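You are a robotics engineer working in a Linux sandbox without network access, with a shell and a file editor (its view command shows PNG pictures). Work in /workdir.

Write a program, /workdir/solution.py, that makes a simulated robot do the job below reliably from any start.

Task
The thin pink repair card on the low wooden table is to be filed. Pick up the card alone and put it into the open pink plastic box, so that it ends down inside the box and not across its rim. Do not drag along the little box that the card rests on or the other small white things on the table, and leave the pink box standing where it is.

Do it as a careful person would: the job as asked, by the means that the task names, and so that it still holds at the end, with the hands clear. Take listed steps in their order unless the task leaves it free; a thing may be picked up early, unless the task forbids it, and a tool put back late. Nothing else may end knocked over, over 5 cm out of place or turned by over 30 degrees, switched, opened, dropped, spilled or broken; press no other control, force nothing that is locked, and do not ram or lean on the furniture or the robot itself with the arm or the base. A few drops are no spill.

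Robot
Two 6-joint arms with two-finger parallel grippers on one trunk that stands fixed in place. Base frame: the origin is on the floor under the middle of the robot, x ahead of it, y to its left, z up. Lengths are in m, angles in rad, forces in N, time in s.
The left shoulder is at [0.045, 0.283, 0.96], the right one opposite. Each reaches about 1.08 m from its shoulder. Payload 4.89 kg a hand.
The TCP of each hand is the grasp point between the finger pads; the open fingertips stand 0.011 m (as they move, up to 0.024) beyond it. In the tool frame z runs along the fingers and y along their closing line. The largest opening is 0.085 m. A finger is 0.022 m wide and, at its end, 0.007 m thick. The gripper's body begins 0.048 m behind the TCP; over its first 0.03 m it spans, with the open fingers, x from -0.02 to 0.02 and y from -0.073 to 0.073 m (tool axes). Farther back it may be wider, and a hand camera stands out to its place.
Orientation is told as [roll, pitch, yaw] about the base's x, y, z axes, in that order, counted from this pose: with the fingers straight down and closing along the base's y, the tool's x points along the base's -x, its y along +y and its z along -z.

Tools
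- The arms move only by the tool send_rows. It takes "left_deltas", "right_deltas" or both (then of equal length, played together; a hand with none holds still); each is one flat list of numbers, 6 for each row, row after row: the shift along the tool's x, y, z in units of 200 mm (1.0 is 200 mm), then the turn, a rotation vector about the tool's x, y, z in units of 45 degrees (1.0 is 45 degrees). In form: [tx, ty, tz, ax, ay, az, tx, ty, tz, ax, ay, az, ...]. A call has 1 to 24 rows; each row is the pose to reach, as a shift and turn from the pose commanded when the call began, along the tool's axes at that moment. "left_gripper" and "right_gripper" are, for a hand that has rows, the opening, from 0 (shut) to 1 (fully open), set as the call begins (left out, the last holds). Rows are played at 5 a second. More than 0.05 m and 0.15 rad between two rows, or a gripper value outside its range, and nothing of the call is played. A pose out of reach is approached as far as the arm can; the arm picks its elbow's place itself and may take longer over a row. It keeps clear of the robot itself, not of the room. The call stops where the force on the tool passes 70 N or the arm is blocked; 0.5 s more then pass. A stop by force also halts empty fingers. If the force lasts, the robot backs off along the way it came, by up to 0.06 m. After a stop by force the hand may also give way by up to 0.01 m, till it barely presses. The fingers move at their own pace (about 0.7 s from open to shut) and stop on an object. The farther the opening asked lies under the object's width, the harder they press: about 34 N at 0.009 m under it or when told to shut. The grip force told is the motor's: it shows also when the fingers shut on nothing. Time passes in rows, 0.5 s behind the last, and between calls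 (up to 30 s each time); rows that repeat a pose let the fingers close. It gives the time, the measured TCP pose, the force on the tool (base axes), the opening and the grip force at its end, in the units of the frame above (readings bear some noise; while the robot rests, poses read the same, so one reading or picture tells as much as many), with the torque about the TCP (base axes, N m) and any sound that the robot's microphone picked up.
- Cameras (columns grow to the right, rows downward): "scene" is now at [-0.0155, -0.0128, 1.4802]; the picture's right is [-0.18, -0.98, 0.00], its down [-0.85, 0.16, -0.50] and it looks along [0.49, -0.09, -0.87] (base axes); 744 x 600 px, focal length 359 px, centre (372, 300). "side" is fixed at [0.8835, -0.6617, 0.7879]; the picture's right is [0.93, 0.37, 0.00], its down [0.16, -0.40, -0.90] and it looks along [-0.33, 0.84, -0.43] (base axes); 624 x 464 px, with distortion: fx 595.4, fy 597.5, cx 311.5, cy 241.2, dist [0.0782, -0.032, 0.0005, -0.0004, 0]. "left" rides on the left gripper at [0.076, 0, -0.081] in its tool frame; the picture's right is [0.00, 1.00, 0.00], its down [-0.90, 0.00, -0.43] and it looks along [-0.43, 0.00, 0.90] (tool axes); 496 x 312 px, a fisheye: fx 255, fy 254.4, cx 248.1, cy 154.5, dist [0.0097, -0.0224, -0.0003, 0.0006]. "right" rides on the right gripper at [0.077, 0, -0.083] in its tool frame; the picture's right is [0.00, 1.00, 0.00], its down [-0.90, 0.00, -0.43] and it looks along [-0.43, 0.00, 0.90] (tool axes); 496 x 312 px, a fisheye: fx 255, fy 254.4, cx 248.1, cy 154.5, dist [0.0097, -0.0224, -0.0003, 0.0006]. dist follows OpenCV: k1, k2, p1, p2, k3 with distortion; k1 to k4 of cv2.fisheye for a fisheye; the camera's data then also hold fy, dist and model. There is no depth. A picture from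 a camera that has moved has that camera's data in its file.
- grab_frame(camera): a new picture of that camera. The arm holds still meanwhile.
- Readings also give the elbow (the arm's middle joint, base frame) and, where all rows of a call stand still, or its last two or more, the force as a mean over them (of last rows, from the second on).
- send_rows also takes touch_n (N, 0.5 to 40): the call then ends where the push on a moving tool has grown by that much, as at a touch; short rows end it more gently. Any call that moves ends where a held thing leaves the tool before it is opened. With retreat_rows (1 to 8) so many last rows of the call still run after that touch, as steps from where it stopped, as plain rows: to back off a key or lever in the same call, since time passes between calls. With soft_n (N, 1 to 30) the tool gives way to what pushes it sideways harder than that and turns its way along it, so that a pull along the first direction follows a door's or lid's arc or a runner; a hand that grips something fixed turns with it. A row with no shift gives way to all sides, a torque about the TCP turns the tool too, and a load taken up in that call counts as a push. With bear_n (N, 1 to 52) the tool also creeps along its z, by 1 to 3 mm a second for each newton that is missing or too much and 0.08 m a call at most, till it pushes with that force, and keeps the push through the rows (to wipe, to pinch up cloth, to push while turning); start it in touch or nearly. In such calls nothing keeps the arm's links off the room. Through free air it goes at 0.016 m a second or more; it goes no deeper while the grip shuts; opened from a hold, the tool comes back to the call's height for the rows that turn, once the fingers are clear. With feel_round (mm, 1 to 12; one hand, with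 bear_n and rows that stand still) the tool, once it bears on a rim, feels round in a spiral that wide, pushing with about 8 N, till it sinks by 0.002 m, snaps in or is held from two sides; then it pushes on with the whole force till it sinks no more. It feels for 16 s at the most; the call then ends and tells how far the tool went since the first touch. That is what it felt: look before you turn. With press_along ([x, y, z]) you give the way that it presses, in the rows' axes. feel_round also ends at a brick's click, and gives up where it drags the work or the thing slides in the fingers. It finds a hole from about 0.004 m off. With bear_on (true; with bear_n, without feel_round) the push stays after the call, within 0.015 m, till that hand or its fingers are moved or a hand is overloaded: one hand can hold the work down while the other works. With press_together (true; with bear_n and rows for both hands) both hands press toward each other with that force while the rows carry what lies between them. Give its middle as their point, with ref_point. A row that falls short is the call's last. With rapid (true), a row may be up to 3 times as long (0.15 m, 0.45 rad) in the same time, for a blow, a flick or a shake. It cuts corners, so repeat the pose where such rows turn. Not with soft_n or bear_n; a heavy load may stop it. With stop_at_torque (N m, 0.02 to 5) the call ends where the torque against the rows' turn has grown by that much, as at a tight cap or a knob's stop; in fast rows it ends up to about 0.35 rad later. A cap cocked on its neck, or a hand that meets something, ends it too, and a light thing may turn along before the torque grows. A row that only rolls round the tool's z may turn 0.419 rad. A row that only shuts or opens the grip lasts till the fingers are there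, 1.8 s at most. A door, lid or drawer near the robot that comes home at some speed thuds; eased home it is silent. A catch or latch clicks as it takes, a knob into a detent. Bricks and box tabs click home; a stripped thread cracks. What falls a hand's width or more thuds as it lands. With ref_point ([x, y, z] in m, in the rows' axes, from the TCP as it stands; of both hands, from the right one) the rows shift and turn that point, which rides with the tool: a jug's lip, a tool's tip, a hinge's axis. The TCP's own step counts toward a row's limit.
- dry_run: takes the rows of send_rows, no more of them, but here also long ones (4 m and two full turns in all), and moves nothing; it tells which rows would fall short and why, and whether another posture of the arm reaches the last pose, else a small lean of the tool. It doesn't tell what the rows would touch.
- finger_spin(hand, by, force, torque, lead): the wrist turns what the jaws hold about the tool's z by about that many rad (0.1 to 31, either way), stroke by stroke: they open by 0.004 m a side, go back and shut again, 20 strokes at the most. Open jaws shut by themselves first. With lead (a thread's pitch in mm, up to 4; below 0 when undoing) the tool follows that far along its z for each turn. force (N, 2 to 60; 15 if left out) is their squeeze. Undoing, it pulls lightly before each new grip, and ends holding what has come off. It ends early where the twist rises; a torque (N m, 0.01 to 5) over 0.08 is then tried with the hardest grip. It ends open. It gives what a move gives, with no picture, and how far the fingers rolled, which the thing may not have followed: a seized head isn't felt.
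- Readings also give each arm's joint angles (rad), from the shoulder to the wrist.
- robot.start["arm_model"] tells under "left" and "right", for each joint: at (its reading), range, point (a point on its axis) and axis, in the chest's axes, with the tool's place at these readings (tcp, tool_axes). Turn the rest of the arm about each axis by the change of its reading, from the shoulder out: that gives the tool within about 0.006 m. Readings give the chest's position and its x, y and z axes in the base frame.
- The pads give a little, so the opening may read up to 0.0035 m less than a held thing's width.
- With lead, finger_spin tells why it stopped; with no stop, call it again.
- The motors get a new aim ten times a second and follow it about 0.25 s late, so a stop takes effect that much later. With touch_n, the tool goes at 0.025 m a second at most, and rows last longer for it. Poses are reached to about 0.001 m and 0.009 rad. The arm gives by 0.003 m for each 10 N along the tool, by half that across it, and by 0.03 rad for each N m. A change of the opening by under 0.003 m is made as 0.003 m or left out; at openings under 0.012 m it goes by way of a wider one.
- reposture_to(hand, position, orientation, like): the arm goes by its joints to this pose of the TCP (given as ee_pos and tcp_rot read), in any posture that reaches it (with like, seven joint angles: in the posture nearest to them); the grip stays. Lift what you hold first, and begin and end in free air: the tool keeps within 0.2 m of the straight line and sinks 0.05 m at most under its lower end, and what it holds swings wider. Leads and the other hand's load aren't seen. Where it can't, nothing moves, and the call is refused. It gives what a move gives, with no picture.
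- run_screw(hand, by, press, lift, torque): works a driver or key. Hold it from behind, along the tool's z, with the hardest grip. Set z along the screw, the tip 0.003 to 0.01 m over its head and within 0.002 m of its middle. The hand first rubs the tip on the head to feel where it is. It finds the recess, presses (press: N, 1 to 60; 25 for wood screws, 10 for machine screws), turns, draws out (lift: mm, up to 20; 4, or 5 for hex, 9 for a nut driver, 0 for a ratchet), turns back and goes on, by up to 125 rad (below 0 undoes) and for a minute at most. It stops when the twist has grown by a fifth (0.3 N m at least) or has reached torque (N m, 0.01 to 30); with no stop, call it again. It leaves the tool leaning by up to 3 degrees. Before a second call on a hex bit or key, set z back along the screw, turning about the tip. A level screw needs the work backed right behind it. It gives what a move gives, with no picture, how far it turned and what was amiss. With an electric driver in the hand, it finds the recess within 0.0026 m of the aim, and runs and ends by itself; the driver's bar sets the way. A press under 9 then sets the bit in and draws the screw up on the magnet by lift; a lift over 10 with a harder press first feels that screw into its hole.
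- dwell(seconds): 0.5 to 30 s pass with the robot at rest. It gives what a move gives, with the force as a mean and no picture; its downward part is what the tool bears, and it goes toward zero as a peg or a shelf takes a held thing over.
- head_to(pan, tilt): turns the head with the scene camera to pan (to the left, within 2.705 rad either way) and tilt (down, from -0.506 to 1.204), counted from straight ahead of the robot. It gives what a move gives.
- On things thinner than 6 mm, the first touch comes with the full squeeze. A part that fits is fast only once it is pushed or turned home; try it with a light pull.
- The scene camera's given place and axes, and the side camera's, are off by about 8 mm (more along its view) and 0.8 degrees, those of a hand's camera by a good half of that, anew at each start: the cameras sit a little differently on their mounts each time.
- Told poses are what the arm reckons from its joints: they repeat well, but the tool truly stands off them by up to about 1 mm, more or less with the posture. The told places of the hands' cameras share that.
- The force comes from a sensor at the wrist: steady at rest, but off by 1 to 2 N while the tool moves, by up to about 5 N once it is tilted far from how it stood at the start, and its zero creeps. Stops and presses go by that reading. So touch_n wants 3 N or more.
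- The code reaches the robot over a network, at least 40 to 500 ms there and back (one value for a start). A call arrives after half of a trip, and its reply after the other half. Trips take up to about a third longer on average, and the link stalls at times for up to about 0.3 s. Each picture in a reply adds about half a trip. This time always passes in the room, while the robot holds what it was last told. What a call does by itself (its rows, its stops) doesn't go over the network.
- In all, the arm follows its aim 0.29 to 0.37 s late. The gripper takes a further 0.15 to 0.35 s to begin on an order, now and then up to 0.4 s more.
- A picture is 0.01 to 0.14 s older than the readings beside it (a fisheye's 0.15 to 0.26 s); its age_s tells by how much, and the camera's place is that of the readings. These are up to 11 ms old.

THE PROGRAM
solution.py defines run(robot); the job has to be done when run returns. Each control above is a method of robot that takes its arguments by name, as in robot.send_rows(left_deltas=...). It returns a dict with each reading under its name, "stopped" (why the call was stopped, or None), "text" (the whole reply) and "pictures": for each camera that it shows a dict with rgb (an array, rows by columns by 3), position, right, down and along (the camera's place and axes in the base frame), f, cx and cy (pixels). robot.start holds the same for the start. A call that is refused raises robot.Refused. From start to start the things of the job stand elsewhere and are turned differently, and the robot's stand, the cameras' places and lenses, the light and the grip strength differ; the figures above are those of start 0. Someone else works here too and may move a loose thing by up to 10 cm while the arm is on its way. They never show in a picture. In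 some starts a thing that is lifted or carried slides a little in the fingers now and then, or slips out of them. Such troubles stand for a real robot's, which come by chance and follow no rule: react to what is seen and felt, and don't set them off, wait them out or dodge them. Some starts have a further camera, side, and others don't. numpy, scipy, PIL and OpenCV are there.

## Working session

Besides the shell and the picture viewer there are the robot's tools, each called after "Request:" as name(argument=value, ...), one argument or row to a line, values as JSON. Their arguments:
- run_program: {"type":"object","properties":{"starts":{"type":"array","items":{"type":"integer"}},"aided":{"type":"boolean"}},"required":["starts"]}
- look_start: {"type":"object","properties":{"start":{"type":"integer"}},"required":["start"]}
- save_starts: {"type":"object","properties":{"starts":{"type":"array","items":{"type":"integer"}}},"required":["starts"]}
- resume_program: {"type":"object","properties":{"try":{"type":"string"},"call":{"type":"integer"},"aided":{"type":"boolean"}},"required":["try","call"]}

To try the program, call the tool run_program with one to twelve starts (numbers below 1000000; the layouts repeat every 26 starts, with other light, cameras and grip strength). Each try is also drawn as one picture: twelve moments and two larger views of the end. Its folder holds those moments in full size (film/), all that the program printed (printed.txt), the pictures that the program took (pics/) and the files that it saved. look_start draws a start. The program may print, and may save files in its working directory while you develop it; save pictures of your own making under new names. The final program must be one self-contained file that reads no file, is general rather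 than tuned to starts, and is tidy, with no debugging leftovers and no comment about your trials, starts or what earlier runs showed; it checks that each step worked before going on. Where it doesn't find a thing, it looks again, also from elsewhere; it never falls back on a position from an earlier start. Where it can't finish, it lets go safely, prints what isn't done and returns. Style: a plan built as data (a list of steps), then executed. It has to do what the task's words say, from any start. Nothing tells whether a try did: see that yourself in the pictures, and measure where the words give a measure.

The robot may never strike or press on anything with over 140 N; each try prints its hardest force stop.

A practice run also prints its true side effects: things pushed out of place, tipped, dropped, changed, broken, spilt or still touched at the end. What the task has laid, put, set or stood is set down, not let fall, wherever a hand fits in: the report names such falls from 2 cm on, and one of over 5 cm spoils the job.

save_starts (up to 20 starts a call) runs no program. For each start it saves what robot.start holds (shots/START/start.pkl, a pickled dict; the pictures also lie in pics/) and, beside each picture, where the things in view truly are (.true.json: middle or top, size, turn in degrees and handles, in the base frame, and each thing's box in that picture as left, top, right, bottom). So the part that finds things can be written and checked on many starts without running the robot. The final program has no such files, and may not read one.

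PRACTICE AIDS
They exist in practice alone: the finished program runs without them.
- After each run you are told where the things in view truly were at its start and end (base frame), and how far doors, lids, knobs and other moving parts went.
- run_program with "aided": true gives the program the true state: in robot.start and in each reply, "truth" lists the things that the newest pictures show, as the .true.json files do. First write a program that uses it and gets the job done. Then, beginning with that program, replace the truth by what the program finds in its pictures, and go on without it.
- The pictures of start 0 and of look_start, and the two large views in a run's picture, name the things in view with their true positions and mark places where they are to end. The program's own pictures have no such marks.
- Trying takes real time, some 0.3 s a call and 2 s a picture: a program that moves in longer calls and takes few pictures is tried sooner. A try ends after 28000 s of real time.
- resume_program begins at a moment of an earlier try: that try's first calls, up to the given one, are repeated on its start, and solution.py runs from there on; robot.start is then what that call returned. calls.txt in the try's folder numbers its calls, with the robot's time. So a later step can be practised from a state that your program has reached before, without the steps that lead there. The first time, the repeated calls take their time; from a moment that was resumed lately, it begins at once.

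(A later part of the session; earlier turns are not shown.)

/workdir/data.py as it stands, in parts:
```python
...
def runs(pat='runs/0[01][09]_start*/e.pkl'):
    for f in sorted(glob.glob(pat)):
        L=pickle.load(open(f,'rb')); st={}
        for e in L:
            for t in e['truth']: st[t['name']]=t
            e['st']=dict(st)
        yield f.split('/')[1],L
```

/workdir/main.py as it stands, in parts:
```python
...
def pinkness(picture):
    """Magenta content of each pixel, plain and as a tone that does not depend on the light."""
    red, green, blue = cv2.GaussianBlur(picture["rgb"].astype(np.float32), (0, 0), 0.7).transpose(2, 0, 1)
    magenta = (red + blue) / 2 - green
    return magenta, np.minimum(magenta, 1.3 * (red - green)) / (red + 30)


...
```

```bash
cd /workdir && cat main.py
```

```text
"""File the pink repair card in the open pink box, with the right arm.

The card overhangs the little box that it rests on. The hand comes in nearly level, slips one finger
under the free end, lifts that end and pinches the card by its faces. It then dips the far end down
to the floor of the pink box, opens and draws back. Where the box lies across the arm's way, the
card is first turned on its rest, so that it can be taken by a corner.

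Lengths are in m and angles in degrees. A place is [x, y, z, heading] in the base frame; a pose is
a 4 x 4 matrix.
"""
from collections import namedtuple

import cv2
import numpy as np
from scipy.ndimage import gaussian_filter1d, map_coordinates
from scipy.optimize import least_squares
from scipy.spatial.transform import Rotation

# The things. Half sizes are along and across; the box's outline is a superellipse.
CARD_HALF = np.array([0.0637, 0.0382])
RIM_HALF = np.array([0.0832, 0.0670])
FLOOR_INSIDE, RIM_INSIDE = np.array([0.073, 0.058]), np.array([0.079, 0.063])
BOX_POWER, BOX_DEPTH, BOX_HEIGHT = 5.7, 0.062, 0.066
PINK_FROM, CARD_TONE, BOX_FROM = 0.115, 0.19, 0.255

# The right arm and its hand.
ARM_BASE = np.array([0.06, -0.42, 0.96])
UPPER_ARM, FOREARM, WRIST_SIDE, WRIST_DROP, WRIST_TO_TCP = 0.425, 0.392, 0.134, 0.1, 0.242
SHOULDER_LIMIT = np.radians(112)
FINGERS_DOWN = np.diag([-1.0, 1.0, -1.0])
TIP, FULL_OPENING = 0.024, 0.085
HAND_PROFILE = [  # behind the fingertips, half width, half height of the shut hand
    (0.000, 0.011, 0.008), (0.008, 0.011, 0.013), (0.020, 0.011, 0.013), (0.030, 0.011, 0.014),
    (0.037, 0.018, 0.017), (0.041, 0.018, 0.024), (0.044, 0.018, 0.030), (0.052, 0.018, 0.037),
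    (0.060, 0.018, 0.043), (0.070, 0.018, 0.052), (0.080, 0.018, 0.060), (0.100, 0.018, 0.061)]
HAND_CAMERA = [(0.09, -0.025, -0.06), (0.09, 0.025, -0.06), (0.1, -0.025, -0.1)]

# The way of working.
ATTEMPTS = 5
ENTRY_OPENING, RELEASE_OPENING = 0.022, 0.012
ROOM_FOR_FINGER = 0.022
TOUCH_N = 5
READY = [0.55, -0.22, 0.6], (35, 30, 90)
HEAD_GLANCES = [(0, 1.05), (0.5, 1.05), (-0.5, 1.05), (0, 0.7), (0.9, 0.8), (-0.9, 0.8)]
View = namedtuple("View", "things azimuth pitch roll distance")
BOX_VIEW = View(("box",), 25, 50, 90, 0.24)
SURVEY = [View(("card", "box"), 35, 45, 90, 0.33), BOX_VIEW, View(("card",), 75, 35, 90, 0.22),
          View(("card",), 45, 50, 90, 0.22), View(("card",), 28, 35, 0, 0.22)]
# hold: the fingertips' place on the card and the fingers' skew to it.
# lie: how the card must be shifted and turned on its rest for the hand to get at that hold.
Grip = namedtuple("Grip", "hold lie")
STRAIGHT_GRIP = Grip(hold=(-0.045, 0.013, 10), lie=(0, 0, 0))
GRIPS = [STRAIGHT_GRIP, Grip(hold=(-0.043, 0.019, -18), lie=(0, 0, 0)),
         Grip(hold=(-0.0435, -0.0155, 40), lie=(-0.008, 0.006, -25))]

Step = namedtuple("Step", "what action args", defaults=[()])
Outline = namedtuple("Outline", "thing rays eye axes focal")


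class Setback(Exception):
    """A step did not work; the hand is made safe and the job is planned anew."""


# ---------------------------------------------------------------- geometry

def frame(position, axes=np.eye(3)):
    """Pose or stack of poses from positions and rotation matrices."""
    position = np.asarray(position, float)
    pose = np.zeros(np.broadcast_shapes(position.shape[:-1], axes.shape[:-2]) + (4, 4))
    pose[..., :3, :3], pose[..., :3, 3], pose[..., 3, 3] = axes, position, 1
    return pose


def about(axis, angle):
    """Rotation or stack of rotations about an axis."""
    return Rotation.from_rotvec(np.radians(angle)[..., None] * axis).as_matrix()


X, Y, Z = np.eye(3)


def flat(x, y, z, heading):
    """Pose or stack of poses of something that lies level."""
    return frame(np.stack(np.broadcast_arrays(x, y, z), -1), about(Z, heading))


def carry(poses, points):
    """Points given in the axes of a pose or stack of poses, in the outer frame."""
    return points @ np.swapaxes(poses[..., :3, :3], -1, -2) + poses[..., None, :3, 3]


def half_turn(angle):
    """The same line's direction, between -90 and 90."""
    return (angle + 90) % 180 - 90


def tool_axes(azimuth, pitch, roll=0):
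    """Fingers along azimuth and down by pitch; roll 0 has one above the other, 90 the camera on top."""
    return about(Z, azimuth) @ about(Y, pitch) @ np.column_stack([Y, Z, X]) @ about(Z, roll)


def hand_on_card(hold, pitch=0, ahead=0, up=0):
    """Tool pose in the card's axes, with the fingertips shifted from a hold."""
    along, across, skew = np.asarray(hold, float).T
    return flat(along, across, 0, skew) @ frame([ahead, 0, up], tool_axes(0, pitch)) @ frame(-TIP * Z)


def solve_arm(poses):
    """Joint angles (rad) with the wrist turned forward, and the reach that is left over."""
    x, y, z, position = np.moveaxis(poses[..., :3, :], -1, 0)
    wrist = position - WRIST_TO_TCP * z - ARM_BASE
    pan = (np.arctan2(wrist[..., 1], wrist[..., 0])
           - np.arcsin(WRIST_SIDE / np.hypot(wrist[..., 0], wrist[..., 1])))
    out, side, _ = np.moveaxis(about(Z, np.degrees(pan)), -1, 0)
    drop = np.cross(side, z)
    drop /= np.linalg.norm(drop, axis=-1, keepdims=True)
    end = wrist - WRIST_DROP * drop
    far, high = (end * out).sum(-1), end[..., 2]
    span, bearing = np.hypot(far, high), np.arctan2(far, high)
    elbow = np.arccos(np.clip((span**2 - UPPER_ARM**2 - FOREARM**2) / (2 * UPPER_ARM * FOREARM), -1, 1))
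    shoulder = bearing - np.arctan2(FOREARM * np.sin(elbow), UPPER_ARM + FOREARM * np.cos(elbow))
    bend = shoulder + elbow + np.pi / 2 - np.arctan2((drop * out).sum(-1), drop[..., 2])
    joints = [pan, shoulder, 0 * pan, elbow, (bend + np.pi / 2) % (2 * np.pi) - np.pi / 2,
              -np.arccos((z * side).sum(-1)), np.arctan2((drop * y).sum(-1), -(drop * x).sum(-1))]
    from_low_elbow = np.hypot(far - UPPER_ARM * np.sin(SHOULDER_LIMIT), high - UPPER_ARM * np.cos(SHOULDER_LIMIT))
    spare = np.where(bearing > SHOULDER_LIMIT, FOREARM - from_low_elbow, UPPER_ARM + FOREARM - span)
    return np.stack(joints, -1), spare


def maximise(score, middle, spread, low=-np.inf, high=np.inf, samples=1200, rounds=14):
    """Cross-entropy search; returns the best sample and its score."""
    random = np.random.default_rng(0)
    covariance = np.diag(np.square(spread))
    for _ in range(rounds):
        tried = np.clip(random.multivariate_normal(middle, covariance, samples), low, high)
        values = score(tried)
        best = tried[np.argsort(-values)[:samples // 15]]
        middle, covariance = best.mean(0), 1.5 * np.cov(best.T)
    return best[0], values.max()


# ---------------------------------------------------------------- the way into the box

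def card_border(grow=0.0, count=5):
    """Points round the card's edge, in its own axes."""
    run = np.linspace(-1, 1, count)
    sides = np.array([p for t in run for p in ((t, 1), (t, -1), (1, t), (-1, t))], float)
    return np.c_[sides * (CARD_HALF + grow), np.zeros(len(sides))]


CARD_POINTS = np.unique(card_border(count=3), axis=0)
HAND_POINTS = np.array([(i * wide, j * (high + RELEASE_OPENING / 2), TIP - behind)
                        for behind, wide, high in HAND_PROFILE for i in (-1, 1) for j in (-1, 1)] + HAND_CAMERA)


def superellipse(points, half):
    """Signed distance of points from the box's outline, and the outward direction."""
    scaled = np.abs(points) / half + 1e-9
    size = (scaled**BOX_POWER).sum(-1) ** (1 / BOX_POWER)
    slope = (scaled / size[..., None]) ** (BOX_POWER - 1) / half
    steep = np.linalg.norm(slope, axis=-1)
    return (size - 1) / steep, slope * np.sign(points) / steep[..., None]


def box_floor(box):
    return flat(*(box - [0, 0, BOX_DEPTH, 0]))


def room_in_box(points):
    """Least distance of each set of points from the walls, in the axes of the box's floor."""
    height = points[..., 2]
    half = FLOOR_INSIDE + np.clip(height / BOX_DEPTH, 0, 1)[..., None] * (RIM_INSIDE - FLOOR_INSIDE)
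    return np.maximum(-superellipse(points[..., :2], half)[0], height - BOX_DEPTH).min(-1)


def leaning_card(leans):
    """Poses of the card as it leans in the box and as it then comes to lie, in the floor's axes.

    A lean holds the x, y and heading at which the card comes to lie, the direction in which it
    dips (from that heading), its tilt and the gap under its lowest corner.
    """
    x, y, heading, dip, tilt, gap = leans.T
    lying = flat(x, y, 0, heading)
    downhill = about(Z, heading + dip) @ X
    pivot = downhill * (carry(lying, CARD_POINTS) @ downhill[..., None]).max(-2)
    tip_over = frame(pivot + gap[..., None] * Z, about(np.cross(Z, downhill), tilt)) @ frame(-pivot)
    return tip_over @ lying, lying


def plan_lean(hold, box):
    """The lean that leaves card and hand the most room within the arm's reach, and that room."""
    def room(leans):
        card, lying = leaning_card(leans)
        hand = card @ hand_on_card(hold)
        walls = np.minimum(0.012, [room_in_box(carry(card, CARD_POINTS)) - 0.003,
                                   room_in_box(carry(lying, CARD_POINTS)) + 0.004,
                                   room_in_box(carry(hand, HAND_POINTS)) + 0.002])
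        too_far = np.maximum(0.001 - solve_arm(box_floor(box) @ hand)[1], 0)
        return walls.min(0) + 0.05 * walls.mean(0) - 3 * too_far

    def score(leans):
        _, _, _, dip, tilt, gap = leans.T
        return room(leans) - 4e-5 * tilt - 5e-5 * np.abs(dip) - 0.15 * gap

    lean, _ = maximise(score, [0, 0, 0, 0, 40, 0.006], [0.01, 0.01, 15, 30, 15, 0.005],
                       low=[-1, -1, -90, -90, 25, 0.003], high=[1, 1, 90, 90, 70, 0.012])
    return lean, room(lean)


# ---------------------------------------------------------------- seeing

def pinkness(picture):
    """Magenta content of each pixel, plain and as a tone that does not depend on the light."""
    red, green, blue = cv2.GaussianBlur(picture["rgb"].astype(np.float32), (0, 0), 0.7).transpose(2, 0, 1)
    magenta = (red + blue) / 2 - green
    return magenta, np.minimum(magenta, 1.3 * (red - green)) / (red + 30)


def lens(picture):
    """OpenCV's module, camera matrix and distortion for a picture."""
    matrix = np.array([[picture["f"], 0, picture["cx"]],
                       [0, picture.get("fy", picture["f"]), picture["cy"]], [0, 0, 1]], float)
    module = cv2.fisheye if picture.get("model") == "fisheye" else cv2
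    return module, matrix, np.array(picture.get("dist", [0] * 5), float)


def told_camera(picture):
    return np.array(picture["position"]), np.array([picture["right"], picture["down"], picture["along"]]).T


def true_camera(eye, axes, mount):
    """A camera's place and axes, put right by the shift and turn (rad) of its mount."""
    return eye + axes @ mount[:3], axes @ Rotation.from_rotvec(mount[3:]).as_matrix()


def edge_points(region, magenta, count=80):
    """Points round a region, each moved to where the magenta falls off most steeply."""
    contours = cv2.findContours(region.astype(np.uint8), cv2.RETR_EXTERNAL, cv2.CHAIN_APPROX_NONE)[0]
    contour = max(contours, key=cv2.contourArea)
    line = gaussian_filter1d(contour[:, 0].astype(float), 1.5, axis=0, mode="wrap")
    normal = (np.roll(line, -2, 0) - np.roll(line, 2, 0))[:, ::-1] * [1, -1]
    normal *= np.sign(cv2.contourArea(contour, True)) / (np.linalg.norm(normal, axis=1, keepdims=True) + 1e-9)
    chosen = np.linspace(0, len(line), count, endpoint=False).astype(int)
    line, normal = line[chosen], normal[chosen]
    offsets = np.linspace(-4, 4, 33)
    across = line[:, None] + offsets[:, None] * normal[:, None]
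    fall = -np.gradient(map_coordinates(magenta, [across[..., 1], across[..., 0]], order=1), axis=1)
    weight = np.maximum(fall - fall.max(1, keepdims=True) / 2, 0) + 1e-9
    points = line + normal * (weight @ offsets / weight.sum(1))[:, None]
    return points[((points > 4) & (points < np.array(region.shape[::-1]) - 5)).all(1)]


def outlines(picture):
    """Outlines of the pink patches: pale ones may be the card, strong ones the box's rim."""
    magenta, tone = pinkness(picture)
    pink = cv2.morphologyEx((tone > PINK_FROM).astype(np.uint8), cv2.MORPH_OPEN, np.ones((3, 3)))
    _, labels, stats, _ = cv2.connectedComponentsWithStats(pink)
    module, matrix, distortion = lens(picture)
    found = []
    for label in np.flatnonzero(stats[1:, cv2.CC_STAT_AREA] > 120) + 1:
        region = labels == label
        level = np.percentile(tone[region], 80)
        thing = "box" if level > BOX_FROM else "card"
        points = edge_points(region & (tone > 0.75 * level) if thing == "box" else region, magenta)
        if level > PINK_FROM + 0.02 and len(points) > 30:
            plane = module.undistortPoints(points[:, None], matrix, distortion)[:, 0]
            found.append(Outline(thing, np.c_[plane, np.ones(len(plane))], *told_camera(picture), picture["f"]))
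    return found


def misfit(outline, place, mount):
    """How far, in pixels, each point of an outline lies outside the thing at a place."""
    eye, axes = true_camera(outline.eye, outline.axes, mount)
    own = about(Z, place[3])
    rays = outline.rays @ axes.T @ own / np.linalg.norm(outline.rays, axis=1, keepdims=True)
    eye, descent = (eye - place[:3]) @ own, np.maximum(-rays[:, 2], 0.02)
    distance = max(eye[2], 0.01) / descent
    points = eye[:2] + distance[:, None] * rays[:, :2]
    if outline.thing == "box":
        outside, outward = superellipse(points, RIM_HALF)
    else:
        beyond = np.abs(points) - CARD_HALF
        outside, outward = beyond.max(1), np.eye(2)[beyond.argmax(1)]
    slant = np.hypot(1, (outward * rays[:, :2]).sum(1) / descent)
    return outside / slant / distance * outline.focal


def agreement(outline, place, mount):
    """Share of an outline that lies on the thing's edge."""
    return np.mean(np.abs(misfit(outline, place, mount)) < 1.2)


def adjust(seen, places, mount, place_spread=(0, 0, 0, 0), mount_spread=(0, 0)):
    """Fit places and a camera's mount to outlines; a spread says how far each figure may be off."""
    start = np.concatenate([mount, *places.values()])
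    spread = np.r_[np.repeat(mount_spread, 3), np.tile(place_spread, len(places))]
    free = spread > 0

    def unpack(change):
        values = start.copy()
        values[free] += change * spread[free]
        return dict(zip(places, values[6:].reshape(-1, 4))), values[:6]

    def residuals(change, tolerance):
        fitted, camera = unpack(change)
        pixels = np.concatenate([misfit(outline, fitted[outline.thing], camera) for outline in seen])
        return np.r_[np.sign(pixels) * np.sqrt(np.log1p((pixels / tolerance) ** 2)) * tolerance / 2, change]

    change = np.zeros(free.sum())
    for tolerance in (4.0, 0.7):
        change = least_squares(residuals, change, args=(tolerance,), max_nfev=40).x
    return unpack(change)


def rough_place(outline):
    """The place at which the thing would look as large as its outline."""
    rays = outline.rays @ outline.axes.T
    slopes = rays[:, :2] / np.maximum(-rays[:, 2:], 0.02)
< truncated lines 320-381 >
... in range(3):
            shift, turn = self.way_to(goal)
            count = int(max(np.linalg.norm(shift) / (speed / 5), np.linalg.norm(turn) / 0.13)) + 1
            shares = np.minimum(np.arange(1, count + 1 + 3 * settle) / count, 1)
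            rows = np.outer(shares[:24], np.r_[shift / 0.2, turn / (np.pi / 4)])
            self.reading = self.robot.send_rows(right_deltas=rows.ravel().tolist(), **options)
            shift, turn = self.way_to(goal)
            there = np.linalg.norm(shift) + 0.1 * np.linalg.norm(turn) < within
            if there and len(shares) <= 24 or self.reading["stopped"]:
                break
        if not there:
            raise Setback(self.reading["stopped"] or "the hand did not get where it should")

    def set_opening(self, opening):
        self.reading = self.robot.send_rows(right_deltas=[0.0] * 6, right_gripper=opening / FULL_OPENING)

    def get_ready(self):
        """Go beside the work, with the wrist turned forward so that the hand can be held level low down."""
        position, angles = READY
        goal = frame(position, tool_axes(*angles))
        if self.reading["right_joint angles"][5] > 0:
            orientation = Rotation.from_matrix(goal[:3, :3] @ FINGERS_DOWN).as_euler("xyz")
            self.reading = self.robot.reposture_to(hand="right", position=position, orientation=orientation.tolist(),
                                                   like=solve_arm(goal)[0].tolist())
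        self.go(goal, within=0.02, opening=FULL_OPENING)


# ---------------------------------------------------------------- the job

class Job:
    """What is known of the things, and the steps that work on them."""

    def __init__(self, robot):
        self.robot, self.arm = robot, Arm(robot)
        self.lens_place = (np.linalg.inv(self.arm.pose) @ [*robot.start["pictures"]["right"]["position"], 1])[:3]
        self.mounts = {"right": np.zeros(6), "scene": np.zeros(6)}
        self.places = {}
        self.home = None        # where the card lay before it was touched
        self.hold = None        # how the fingers are on the card, while they are
        self.lean = None
        self.way_out = []       # poses that lead from the present one to free air
        self.from_head = []
        self.filed = False

    # -- looking

    def picture(self, camera):
        return self.robot.grab_frame(camera=camera)["pictures"][camera]

    def look(self, view):
        """Aim the hand's camera at things, so that they show clear of the fingers."""
        axes = tool_axes(view.azimuth, view.pitch, view.roll)
        middle = np.mean([self.places[thing][:3] for thing in view.things], axis=0)
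        eye = middle - view.distance * axes @ about(Y, -17) @ Z
        opening = FULL_OPENING if view.roll else ENTRY_OPENING
        self.arm.go(frame(eye - axes @ self.lens_place, axes), within=0.06, opening=opening, settle=True)
        return self.picture("right")

    def find_things(self):
        """Rough places from the head's camera: a box, and a card near it at about its height."""
        self.arm.get_ready()
        self.places = {}
        for glance in [None] + HEAD_GLANCES:
            if glance:
                self.robot.head_to(pan=glance[0], tilt=glance[1])
                self.robot.dwell(seconds=0.5)
            seen = outlines(self.picture("scene"))
            boxes, cards = (sightings(seen, thing, self.mounts["scene"]) for thing in ("box", "card"))
            for rim, box in boxes:
                if not (0.1 < box[2] < 0.8 and np.linalg.norm(box[:2] - ARM_BASE[:2]) < 1.2):
                    continue
                self.places = {"box": box}
                near = [(edge, card) for edge, card in cards
                        if abs(card[2] - box[2]) < 0.12 and np.linalg.norm((card - box)[:2]) < 0.6]
                if near:
                    self.from_head, self.places["card"] = [rim, near[0][0]], near[0][1]
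                    return
                if self.home is not None and self.card_in_box():
                    return
                self.arm.get_ready()
        raise Setback("the card is nowhere to be seen" if self.places else "the pink box is nowhere to be seen")

    def measure_things(self):
        """Exact places from several views; these also tell how the cameras sit on their mounts."""
        seen = []
        for view in SURVEY:
            in_view = outlines(self.look(view))
            for thing in view.things:
                for outline, place in sightings(in_view, thing, self.mounts["right"], self.places[thing])[:1]:
                    seen.append(outline)
                    self.places[thing] = place
        things = [outline.thing for outline in seen]
        if things.count("card") < 3 or things.count("box") < 1:
            raise Setback("the hand's camera does not show the card and the box well enough")
        places, mount = adjust(seen, self.places, np.zeros(6), (0.1, 0.1, 0.1, 30), (0.003, 0.005))
        if min(np.median(np.abs(misfit(o, places[o.thing], mount))) < 2 for o in seen) == 0:
            raise Setback("something moved while it was measured")
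        _, head_mount = adjust(self.from_head, places, np.zeros(6), mount_spread=(0.008, 0.012))
        if min(agreement(o, places[o.thing], head_mount) for o in self.from_head) < 0.6:
            raise Setback("something moved since it was found")
        places["box"][3] = half_turn(places["box"][3])
        places["card"][3] = 45 + half_turn(places["card"][3] - 45)
        self.places, self.mounts = places, {"right": mount, "scene": head_mount}
        if self.home is None or np.linalg.norm((places["card"] - self.home)[:3]) > 0.03:
            self.home = places["card"].copy()
        if places["card"][2] - (places["box"][2] - BOX_HEIGHT) < ROOM_FOR_FINGER:
            raise Setback("there is no room for a finger under the card")

    def track(self, thing, camera):
        """Update a thing's place on its level from one picture; returns how far it was off."""
        old = self.places[thing]
        found = sightings(outlines(self.picture(camera)), thing, self.mounts[camera], old, height_spread=0)
        if not found:
            return None
        new = found[0][1]
        new[3] = old[3] + half_turn(new[3] - old[3])
        self.places[thing] = new
        return np.linalg.norm((new - old)[:2]) + CARD_HALF[0] * np.radians(abs(new[3] - old[3]))

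    def card_in_box(self):
        """Look down into the box for the card's edge on its floor."""
        picture = self.look(BOX_VIEW)
        for _, box in sightings(outlines(picture), "box", self.mounts["right"], self.places["box"])[:1]:
            contrast = card_contrast(picture, self.mounts["right"], 0.003)
            _, best = maximise(lambda p: contrast(box_floor(box) @ flat(p[:, 0], p[:, 1], 0.002, p[:, 2])),
                               [0, 0, 0], [0.008, 0.012, 10], [-0.02, -0.03, -30], [0.02, 0.03, 30], 600, 6)
            self.filed = best > 0.02
        return self.filed

    # -- on the card's rest

    def at_card(self, hold, stage):
        """Tool poses round the card as it lies on its rest."""
        pitch, ahead, up = {"viewing": (30, -0.06, 0.05), "above": (18, -0.05, 0.025), "before": (18, -0.038, -0.005),
                            "under": (18, 0.002, -0.005), "raised": (10, 0.002, 0.019),
                            "lifted": (10, 0.002, 0.08)}[stage]
        return flat(*self.places["card"]) @ hand_on_card(hold, pitch, ahead, up)

    def sight_card(self, hold):
        self.arm.go(self.at_card(hold, "viewing"), opening=ENTRY_OPENING, settle=True)
        moved = self.track("card", "right")
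        if moved is None or moved > 0.02:
            raise Setback("the card is not where it was")

    def slip_under(self, hold):
        self.way_out = [self.at_card(hold, "above")]
        self.arm.go(self.at_card(hold, "above"))
        self.arm.go(self.at_card(hold, "before"))
        self.way_out.insert(0, self.at_card(hold, "before"))
        self.arm.go(self.at_card(hold, "under"), touch_n=TOUCH_N)

    def pinch(self, hold):
        self.hold = hold
        self.arm.go(self.at_card(hold, "raised"), speed=0.035)
        self.arm.set_opening(0)
        self.check_pinch()

    def check_pinch(self):
        if self.arm.opening < 0.001:
            raise Setback("the card is not in the fingers")
        if self.arm.opening > 0.006:
            raise Setback("the fingers have not shut on the card alone")

    def swing_card(self, place):
        start = self.places["card"]
        for share in (1 / 3, 2 / 3, 1):
            self.places["card"] = start + share * (place - start)
            self.arm.go(self.at_card(self.hold, "raised"))
            self.check_pinch()

    def lay_on_rest(self):
        hold, self.hold = self.hold, None
        self.way_out = [self.at_card(hold, "before"), self.at_card(hold, "above")]
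        self.arm.set_opening(ENTRY_OPENING)
        self.arm.go(self.at_card(hold, "under"), speed=0.035, within=0.01)
        self.withdraw()

    def withdraw(self):
        while self.way_out:
            self.arm.go(self.way_out.pop(0), speed=0.1, within=0.03)

    # -- into the box

    def lift_card(self):
        self.way_out = []
        self.arm.go(self.at_card(self.hold, "lifted"), speed=0.1)
        self.check_pinch()

    def inspect_hold(self):
        """Show the card to the head's camera on the way, and note how it sits in the fingers."""
        position = self.arm.pose[:3, 3] + 0.3 * (self.places["box"] - self.places["card"])[:3] * [1, 1, 0]
        self.arm.go(frame(position, tool_axes(45, 10)), settle=True)
        self.check_pinch()
        contrast, tool = card_contrast(self.picture("scene"), self.mounts["scene"], 0.004), self.arm.pose
        hold, best = maximise(lambda holds: contrast(tool @ np.linalg.inv(hand_on_card(holds))),
                              self.hold, [0.005, 0.005, 8], samples=600, rounds=6)
        slid = np.abs(hold - self.hold) > [0.003, 0.003, 3]
        if best > 0.08 and slid.any():
            self.hold = hold

    def over_box(self, tilt=None, gap=None, back=0.0):
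        """Tool pose for the planned lean, or for one with another tilt and gap that stays back from it."""
        lean = self.lean.copy()
        if tilt is not None:
            lean[4:] = tilt, gap
        shift = frame(-back * about(Z, lean[2] + lean[3]) @ X)
        return box_floor(self.places["box"]) @ shift @ leaning_card(lean)[0] @ hand_on_card(self.hold)

    def hover_over_box(self):
        """Bring the card's far end over the opening, and follow the box if it stands elsewhere by now."""
        for _ in range(3):
            self.lean, room = plan_lean(self.hold, self.places["box"])
            if room < -0.003:
                raise Setback("card and hand do not fit into the box with this hold")
            self.arm.go(self.over_box(25, BOX_DEPTH + 0.02, 0.025), speed=0.15, settle=True)
            self.check_pinch()
            measured = self.places["box"]
            moved = self.track("box", "right")
            if moved is None:
                raise Setback("the box is not where it was")
            if moved < 0.005:
                self.places["box"] = measured
                return
        raise Setback("the box does not stay in one place")

    def lower_card(self):
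        down = self.over_box()
        self.way_out = [down @ frame(-0.04 * Z), self.arm.pose]
        self.arm.go(self.way_out[0], speed=0.1)
        self.check_pinch()
        self.arm.go(down, within=0.012, touch_n=TOUCH_N)

    def release_card(self):
        self.hold = None
        self.arm.set_opening(RELEASE_OPENING)
        self.way_out = [frame(0.05 * Z) @ self.way_out[0]]
        self.arm.go(self.arm.pose @ frame(-0.038 * Z), speed=0.025, within=0.01)
        self.withdraw()

    def confirm_filed(self):
        if not self.card_in_box():
            raise Setback("the card does not show on the floor of the box")

    # -- after a setback

    def make_safe(self):
        """Lay a card that is still held back on its rest, and take the hand up into free air."""
        if self.hold is not None:
            raised = self.at_card(self.hold, "raised")
            at_rest = np.linalg.norm(self.arm.way_to(raised)[0]) < 0.03
            if not at_rest and self.arm.opening > 0.001:
                self.withdraw()
                self.arm.go(self.at_card(self.hold, "lifted"), speed=0.15, within=0.02)
                self.arm.go(raised, within=0.03, touch_n=TOUCH_N)
                at_rest = True
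            if at_rest:
                self.lay_on_rest()
        self.hold = None
        self.withdraw()
        self.arm.go(frame(max(0.5 - self.arm.pose[2, 3], 0) * Z) @ self.arm.pose, within=0.1)


# ---------------------------------------------------------------- the plan

def survey_plan(job):
    return [Step("find the card and the box", job.find_things),
            Step("measure where they are", job.measure_things)]


def pinch_plan(job, hold):
    return [Step("look at the card from close by", job.sight_card, (hold,)),
            Step("slip a finger under its free end", job.slip_under, (hold,)),
            Step("raise that end and pinch it", job.pinch, (hold,))]


def filing_plan(job):
    """The steps for the grip that leaves the most room in the box as it stands."""
    grip = max(GRIPS, key=lambda g: plan_lean(g.hold, job.places["box"])[1] - 0.002 * any(g.lie))
    along, across, turn = grip.lie
    place = job.home + [*about(Z, job.home[3]) @ [along, across, 0], turn]
    plan = []
    if abs(place[3] - job.places["card"][3]) > 6:
        plan += pinch_plan(job, STRAIGHT_GRIP.hold)
        plan += [Step("turn the card just above its rest", job.swing_card, (place,)),
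                 Step("lay it on its rest again", job.lay_on_rest)]
    return plan + pinch_plan(job, grip.hold) + [
        Step("lift the card", job.lift_card),
        Step("see how it sits in the fingers", job.inspect_hold),
        Step("bring it over the box", job.hover_over_box),
        Step("lower its far end to the floor of the box", job.lower_card),
        Step("let go and draw back", job.release_card),
        Step("see that it lies in the box", job.confirm_filed)]


def run(robot):
    job = Job(robot)
    for _ in range(ATTEMPTS):
        try:
            for build in (survey_plan, filing_plan):
                for step in [] if job.filed else build(job):
                    if not job.filed:
                        step.action(*step.args)
            job.arm.get_ready()
            print("Done: the card lies in the pink box.")
            return
        except (Setback, robot.Refused) as trouble:
            print(f"Could not {step.what}: {trouble}")
            try:
                job.make_safe()
            except (Setback, robot.Refused) as trouble:
                print(f"Could not clear the hand: {trouble}")
    print("Not done: the card is not filed in the pink box.")
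```

```bash
cd /workdir && cat t5.py data.py sheet.py dev/quiet.py && ls runs
```

```text
import time
from main import *
from data import runs; from summ import truth; from cam import load
np.set_printoptions(precision=3,suppress=True,linewidth=200)
print(solve_arm(frame([.55,-.22,.6],tool_axes(35,30,90))))
seen=set()
for s in range(26):
    T=truth(s); b=np.r_[np.array(T['pink box']['top'])+[0,0,.062],half_turn(T['pink box']['yaw'])]
    if tuple(b.round(2)) in seen: continue
    seen.add(tuple(b.round(2))); t=time.time()
    o=[plan_lean(g.hold,b) for g in GRIPS]; k=np.argmax([x[1]-.002*any(g.lie) for x,g in zip(o,GRIPS)])
    print(s,b,np.round([x[1]*1e3 for x in o],1),k,o[k][0],'%.1fs'%(time.time()-t))
for name,L in runs():
    out=[]
    for e in (L[0],L[-1]):
        k=L[1]['st']['pink box']; b=np.r_[np.array(k['top'])+[0,0,.062],half_turn(k['yaw'])]
        box=sightings(outlines(e['pic']),'box',np.zeros(6),b)[0][1]
        c=card_contrast(e['pic'],np.zeros(6),.003)
        out.append(maximise(lambda p: c(box_floor(box) @ flat(p[:, 0], p[:, 1], 0.002, p[:, 2])),[0, 0, 0], [0.008, 0.012, 10], [-0.02, -0.03, -30], [0.02, 0.03, 30], 600, 6)[1])
    print(name[9:],np.round(out,3),end='; ')
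import pickle,glob,numpy as np
def runs(pat='runs/0[01][09]_start*/e.pkl'):
    for f in sorted(glob.glob(pat)):
        L=pickle.load(open(f,'rb')); st={}
        for e in L:
            for t in e['truth']: st[t['name']]=t
            e['st']=dict(st)
        yield f.split('/')[1],L
import pickle,cv2,numpy as np,glob,sys
d=sys.argv[1]; cams=sys.argv[2].split(','); nc=int(sys.argv[3]) if len(sys.argv)>3 else 3
fs=[f for f in sorted(glob.glob(d+'/pics/*.png')) if f.split('_')[-1][:-4] in cams and '/000_' not in f]
if len(sys.argv)>4: a,b=map(int,sys.argv[4].split(':')); fs=fs[a:b]
ims=[]
for f in fs:
    i=cv2.imread(f); i=cv2.resize(i,(int(i.shape[1]*400/i.shape[0]),400),interpolation=cv2.INTER_CUBIC)
    i=np.pad(i,((0,0),(0,640-i.shape[1]),(0,0))); cv2.putText(i,f.split('/')[-1],(5,20),0,.7,(0,255,0),2); ims.append(i)
while len(ims)%nc: ims.append(ims[0]*0)
cv2.imwrite('o.png',np.vstack([np.hstack(ims[i:i+nc]) for i in range(0,len(ims),nc)]))
def print(*a):
    with open('log.txt','a') as f: f.write(' '.join(str(x) for x in a)+'\n')
003_start0
004_start0
005_start0
006_start0
007_start18
007_start4
007_start5
008_start18
009_start1
009_start18
009_start2
009_start4
010_start10
010_start11
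010_start12
010_start13
010_start14
010_start15
010_start16
010_start3
010_start6
010_start7
010_start8
010_start9
011_start17
011_start18
011_start19
011_start20
011_start21
011_start22
011_start23
011_start24
011_start25
011_start4
```

```bash
cd /workdir && sed -n 315,385p main.py
```

```text
def rough_place(outline):
    """The place at which the thing would look as large as its outline."""
    rays = outline.rays @ outline.axes.T
    slopes = rays[:, :2] / np.maximum(-rays[:, 2:], 0.02)
    middle, (length, width), heading = cv2.minAreaRect(slopes.astype(np.float32))
    half = RIM_HALF if outline.thing == "box" else CARD_HALF
    depth = 2 * np.sqrt(half.prod() / max(length * width, 1e-6))
    return np.r_[outline.eye + depth * np.r_[middle, -1], heading + 90 * (width > length)]


def sightings(seen, thing, mount, expected=None, height_spread=0.3):
    """Each outline that has the thing's shape, with its place; the best fit comes first."""
    found = []
    for outline in (o for o in seen if o.thing == thing):
        guesses = [rough_place(outline)]
        if expected is not None:
            guesses = [expected, np.r_[guesses[0][:2], expected[2], guesses[0][3]]]
        for guess in guesses:
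            place = adjust([outline], {thing: guess}, mount, (0.3, 0.3, height_spread, 90))[0][thing]
            share = agreement(outline, place, mount)
            if share > 0.6 and (expected is None or np.linalg.norm((place - expected)[:3]) < 0.16):
                found.append((share, outline, place))
    return [entry[1:] for entry in sorted(found, key=lambda entry: -entry[0])]


def card_contrast(picture, mount, margin):
    """A function that rates poses by how much more card-coloured it is inside their edge than outside."""
    likeness = -np.abs(pinkness(picture)[1] - CARD_TONE)
    eye, axes = true_camera(*told_camera(picture), mount)
    module, matrix, distortion = lens(picture)

    def along_edge(poses, grow):
        points = (carry(poses, card_border(grow, 12)) - eye) @ axes
        pixels = module.projectPoints(points.reshape(-1, 1, 3), np.zeros(3), np.zeros(3), matrix, distortion)[0]
        return map_coordinates(likeness, pixels[:, 0, ::-1].T, order=1, mode="nearest").reshape(len(poses), -1)

    return lambda poses: (along_edge(poses, -margin) - along_edge(poses, margin)).mean(1)


# ---------------------------------------------------------------- the arm

class Arm:
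    """The right arm, moved to poses in the base frame."""

    def __init__(self, robot):
        self.robot, self.reading = robot, robot.start

    @property
    def pose(self):
        axes = Rotation.from_euler("xyz", self.reading["right_tcp_rot"]).as_matrix() @ FINGERS_DOWN
        return frame(self.reading["right_ee_pos"], axes)

    @property
    def opening(self):
        return self.reading["right_grip_width"]

    def way_to(self, goal):
        """Shift and turn (rad) to a pose, in the tool's axes."""
        change = np.linalg.inv(self.pose) @ goal
        return change[:3, 3], Rotation.from_matrix(change[:3, :3]).as_rotvec()

    def go(self, goal, speed=0.2, within=0.005, opening=None, settle=False, **options):
        """Move in a straight line, and make sure of getting there."""
        if opening is not None:
            options["right_gripper"] = opening / FULL_OPENING
        for _ in range(3):
            shift, turn = self.way_to(goal)
            count = int(max(np.linalg.norm(shift) / (speed / 5), np.linalg.norm(turn) / 0.13)) + 1
            shares = np.minimum(np.arange(1, count + 1 + 3 * settle) / count, 1)
            rows = np.outer(shares[:24], np.r_[shift / 0.2, turn / (np.pi / 4)])
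            self.reading = self.robot.send_rows(right_deltas=rows.ravel().tolist(), **options)
```

```bash
cd /workdir && cat > t6.py <<'E'
from main import *
from data import runs
ims=[]
for name,L in runs():
    for e in (L[0],L[-1]):
        ims.append(e['pic']['rgb'][...,::-1])
ims=ims[:16]
cv2.imwrite('o.png',np.vstack([np.hstack(ims[i:i+4]) for i in range(0,16,4)]))
E
python t6.py
```

```text
(no output)
```

View /workdir/o.png

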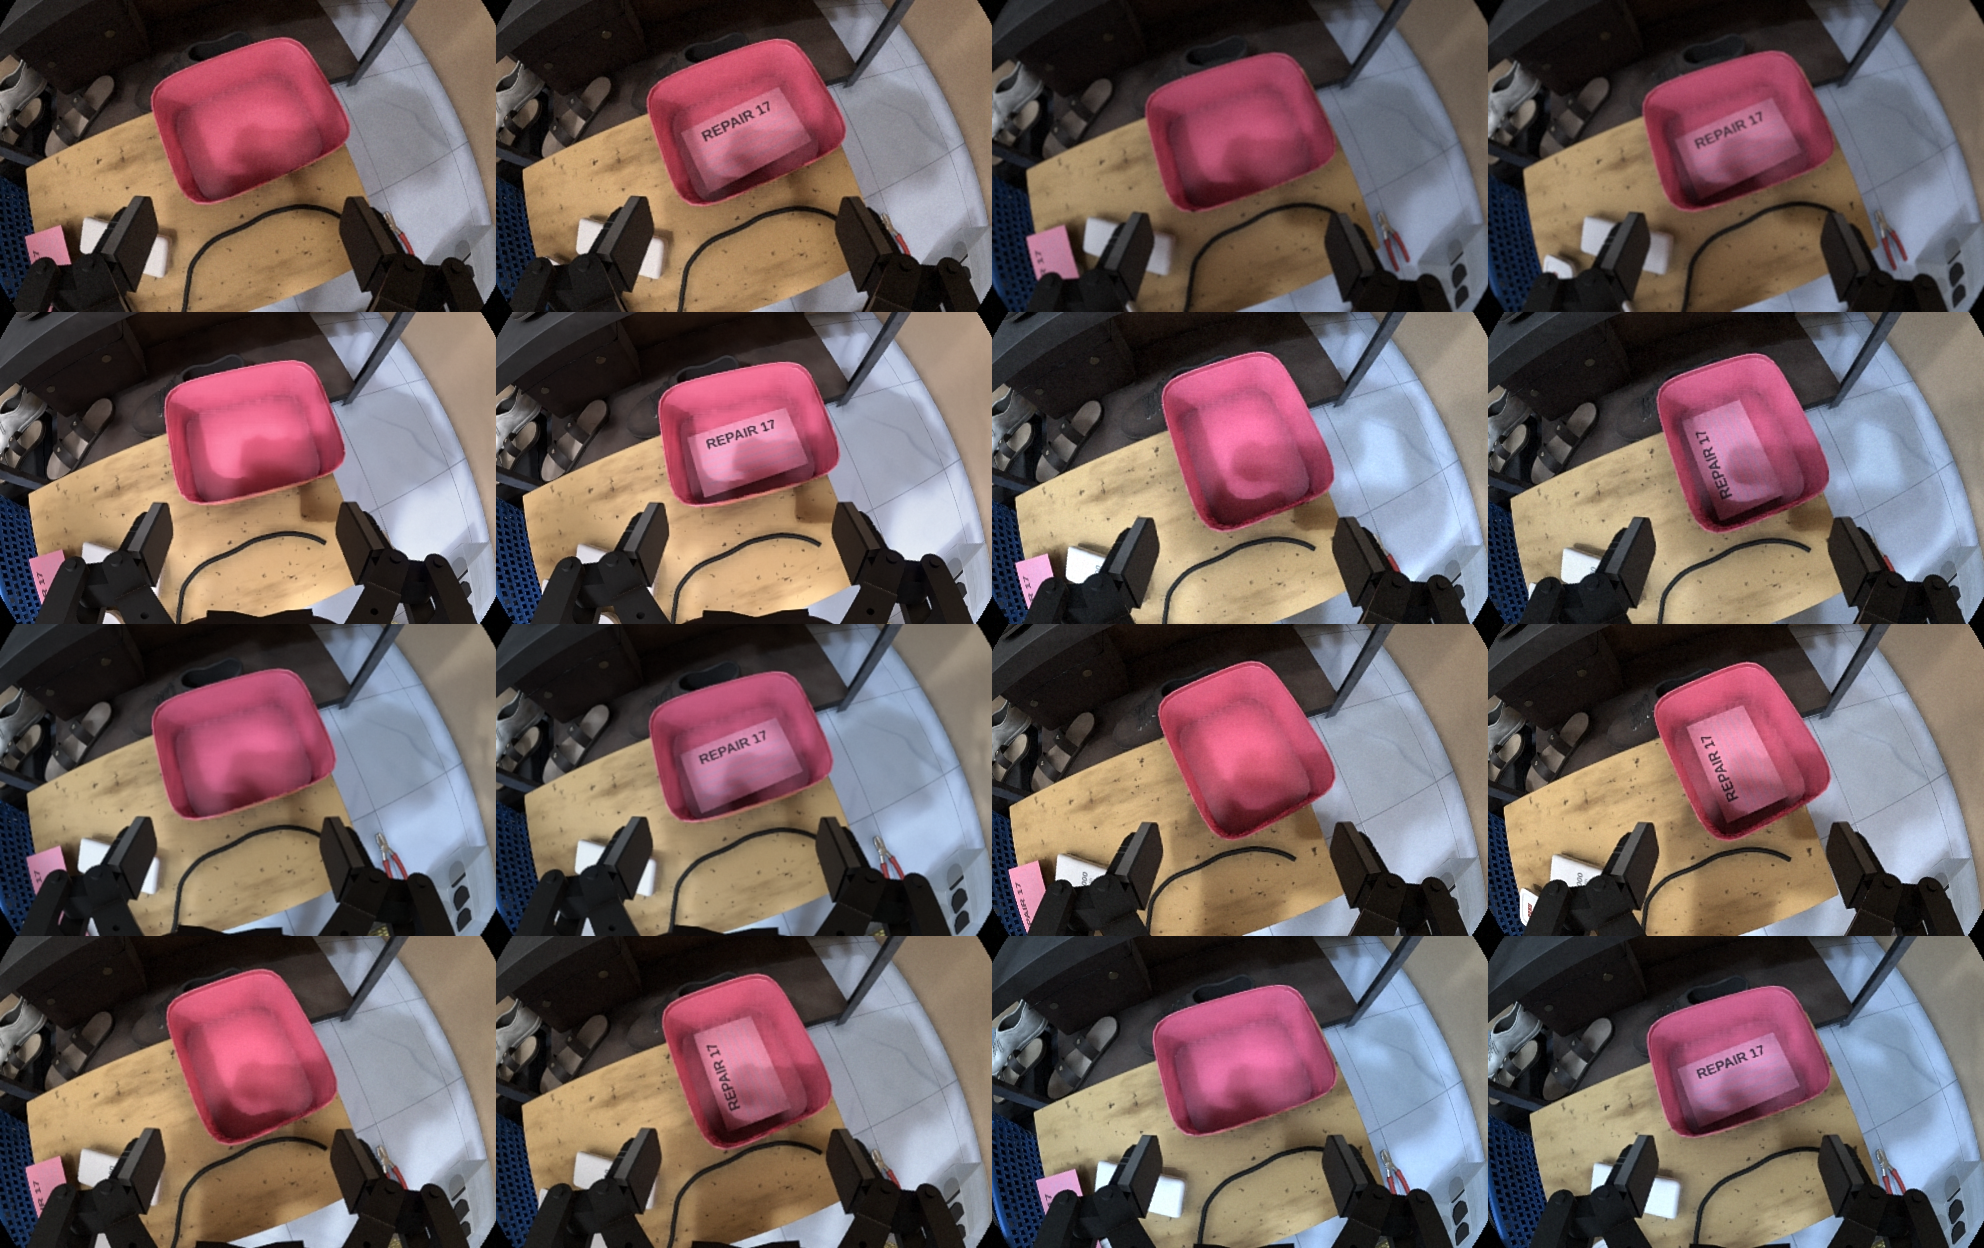

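```bash
cd /workdir && cat > t6.py <<'E'
from main import *
from data import runs
ims=[]
for name,L in runs():
    for e in (L[0],L[-1]):
        p=e['pic']; m,t=pinkness(p)
        r,g,b=cv2.GaussianBlur(p["rgb"].astype(np.float32),(0,0),1.0).transpose(2,0,1)
        f=np.log((g+3)/(r+3))
        a=cv2.applyColorMap(np.clip(t/.4*255,0,255).astype(np.uint8),cv2.COLORMAP_TURBO)[20:240,130:370]
        c=cv2.applyColorMap(np.clip((f+1.4)/1.2*255,0,255).astype(np.uint8),cv2.COLORMAP_TURBO)[20:240,130:370]
        ims.append(np.vstack([a,c]))
ims=ims[:24]
cv2.imwrite('o.png',np.vstack([np.hstack(ims[i:i+8]) for i in range(0,24,8)]))
E
python t6.py
```

```text
(no output)
```

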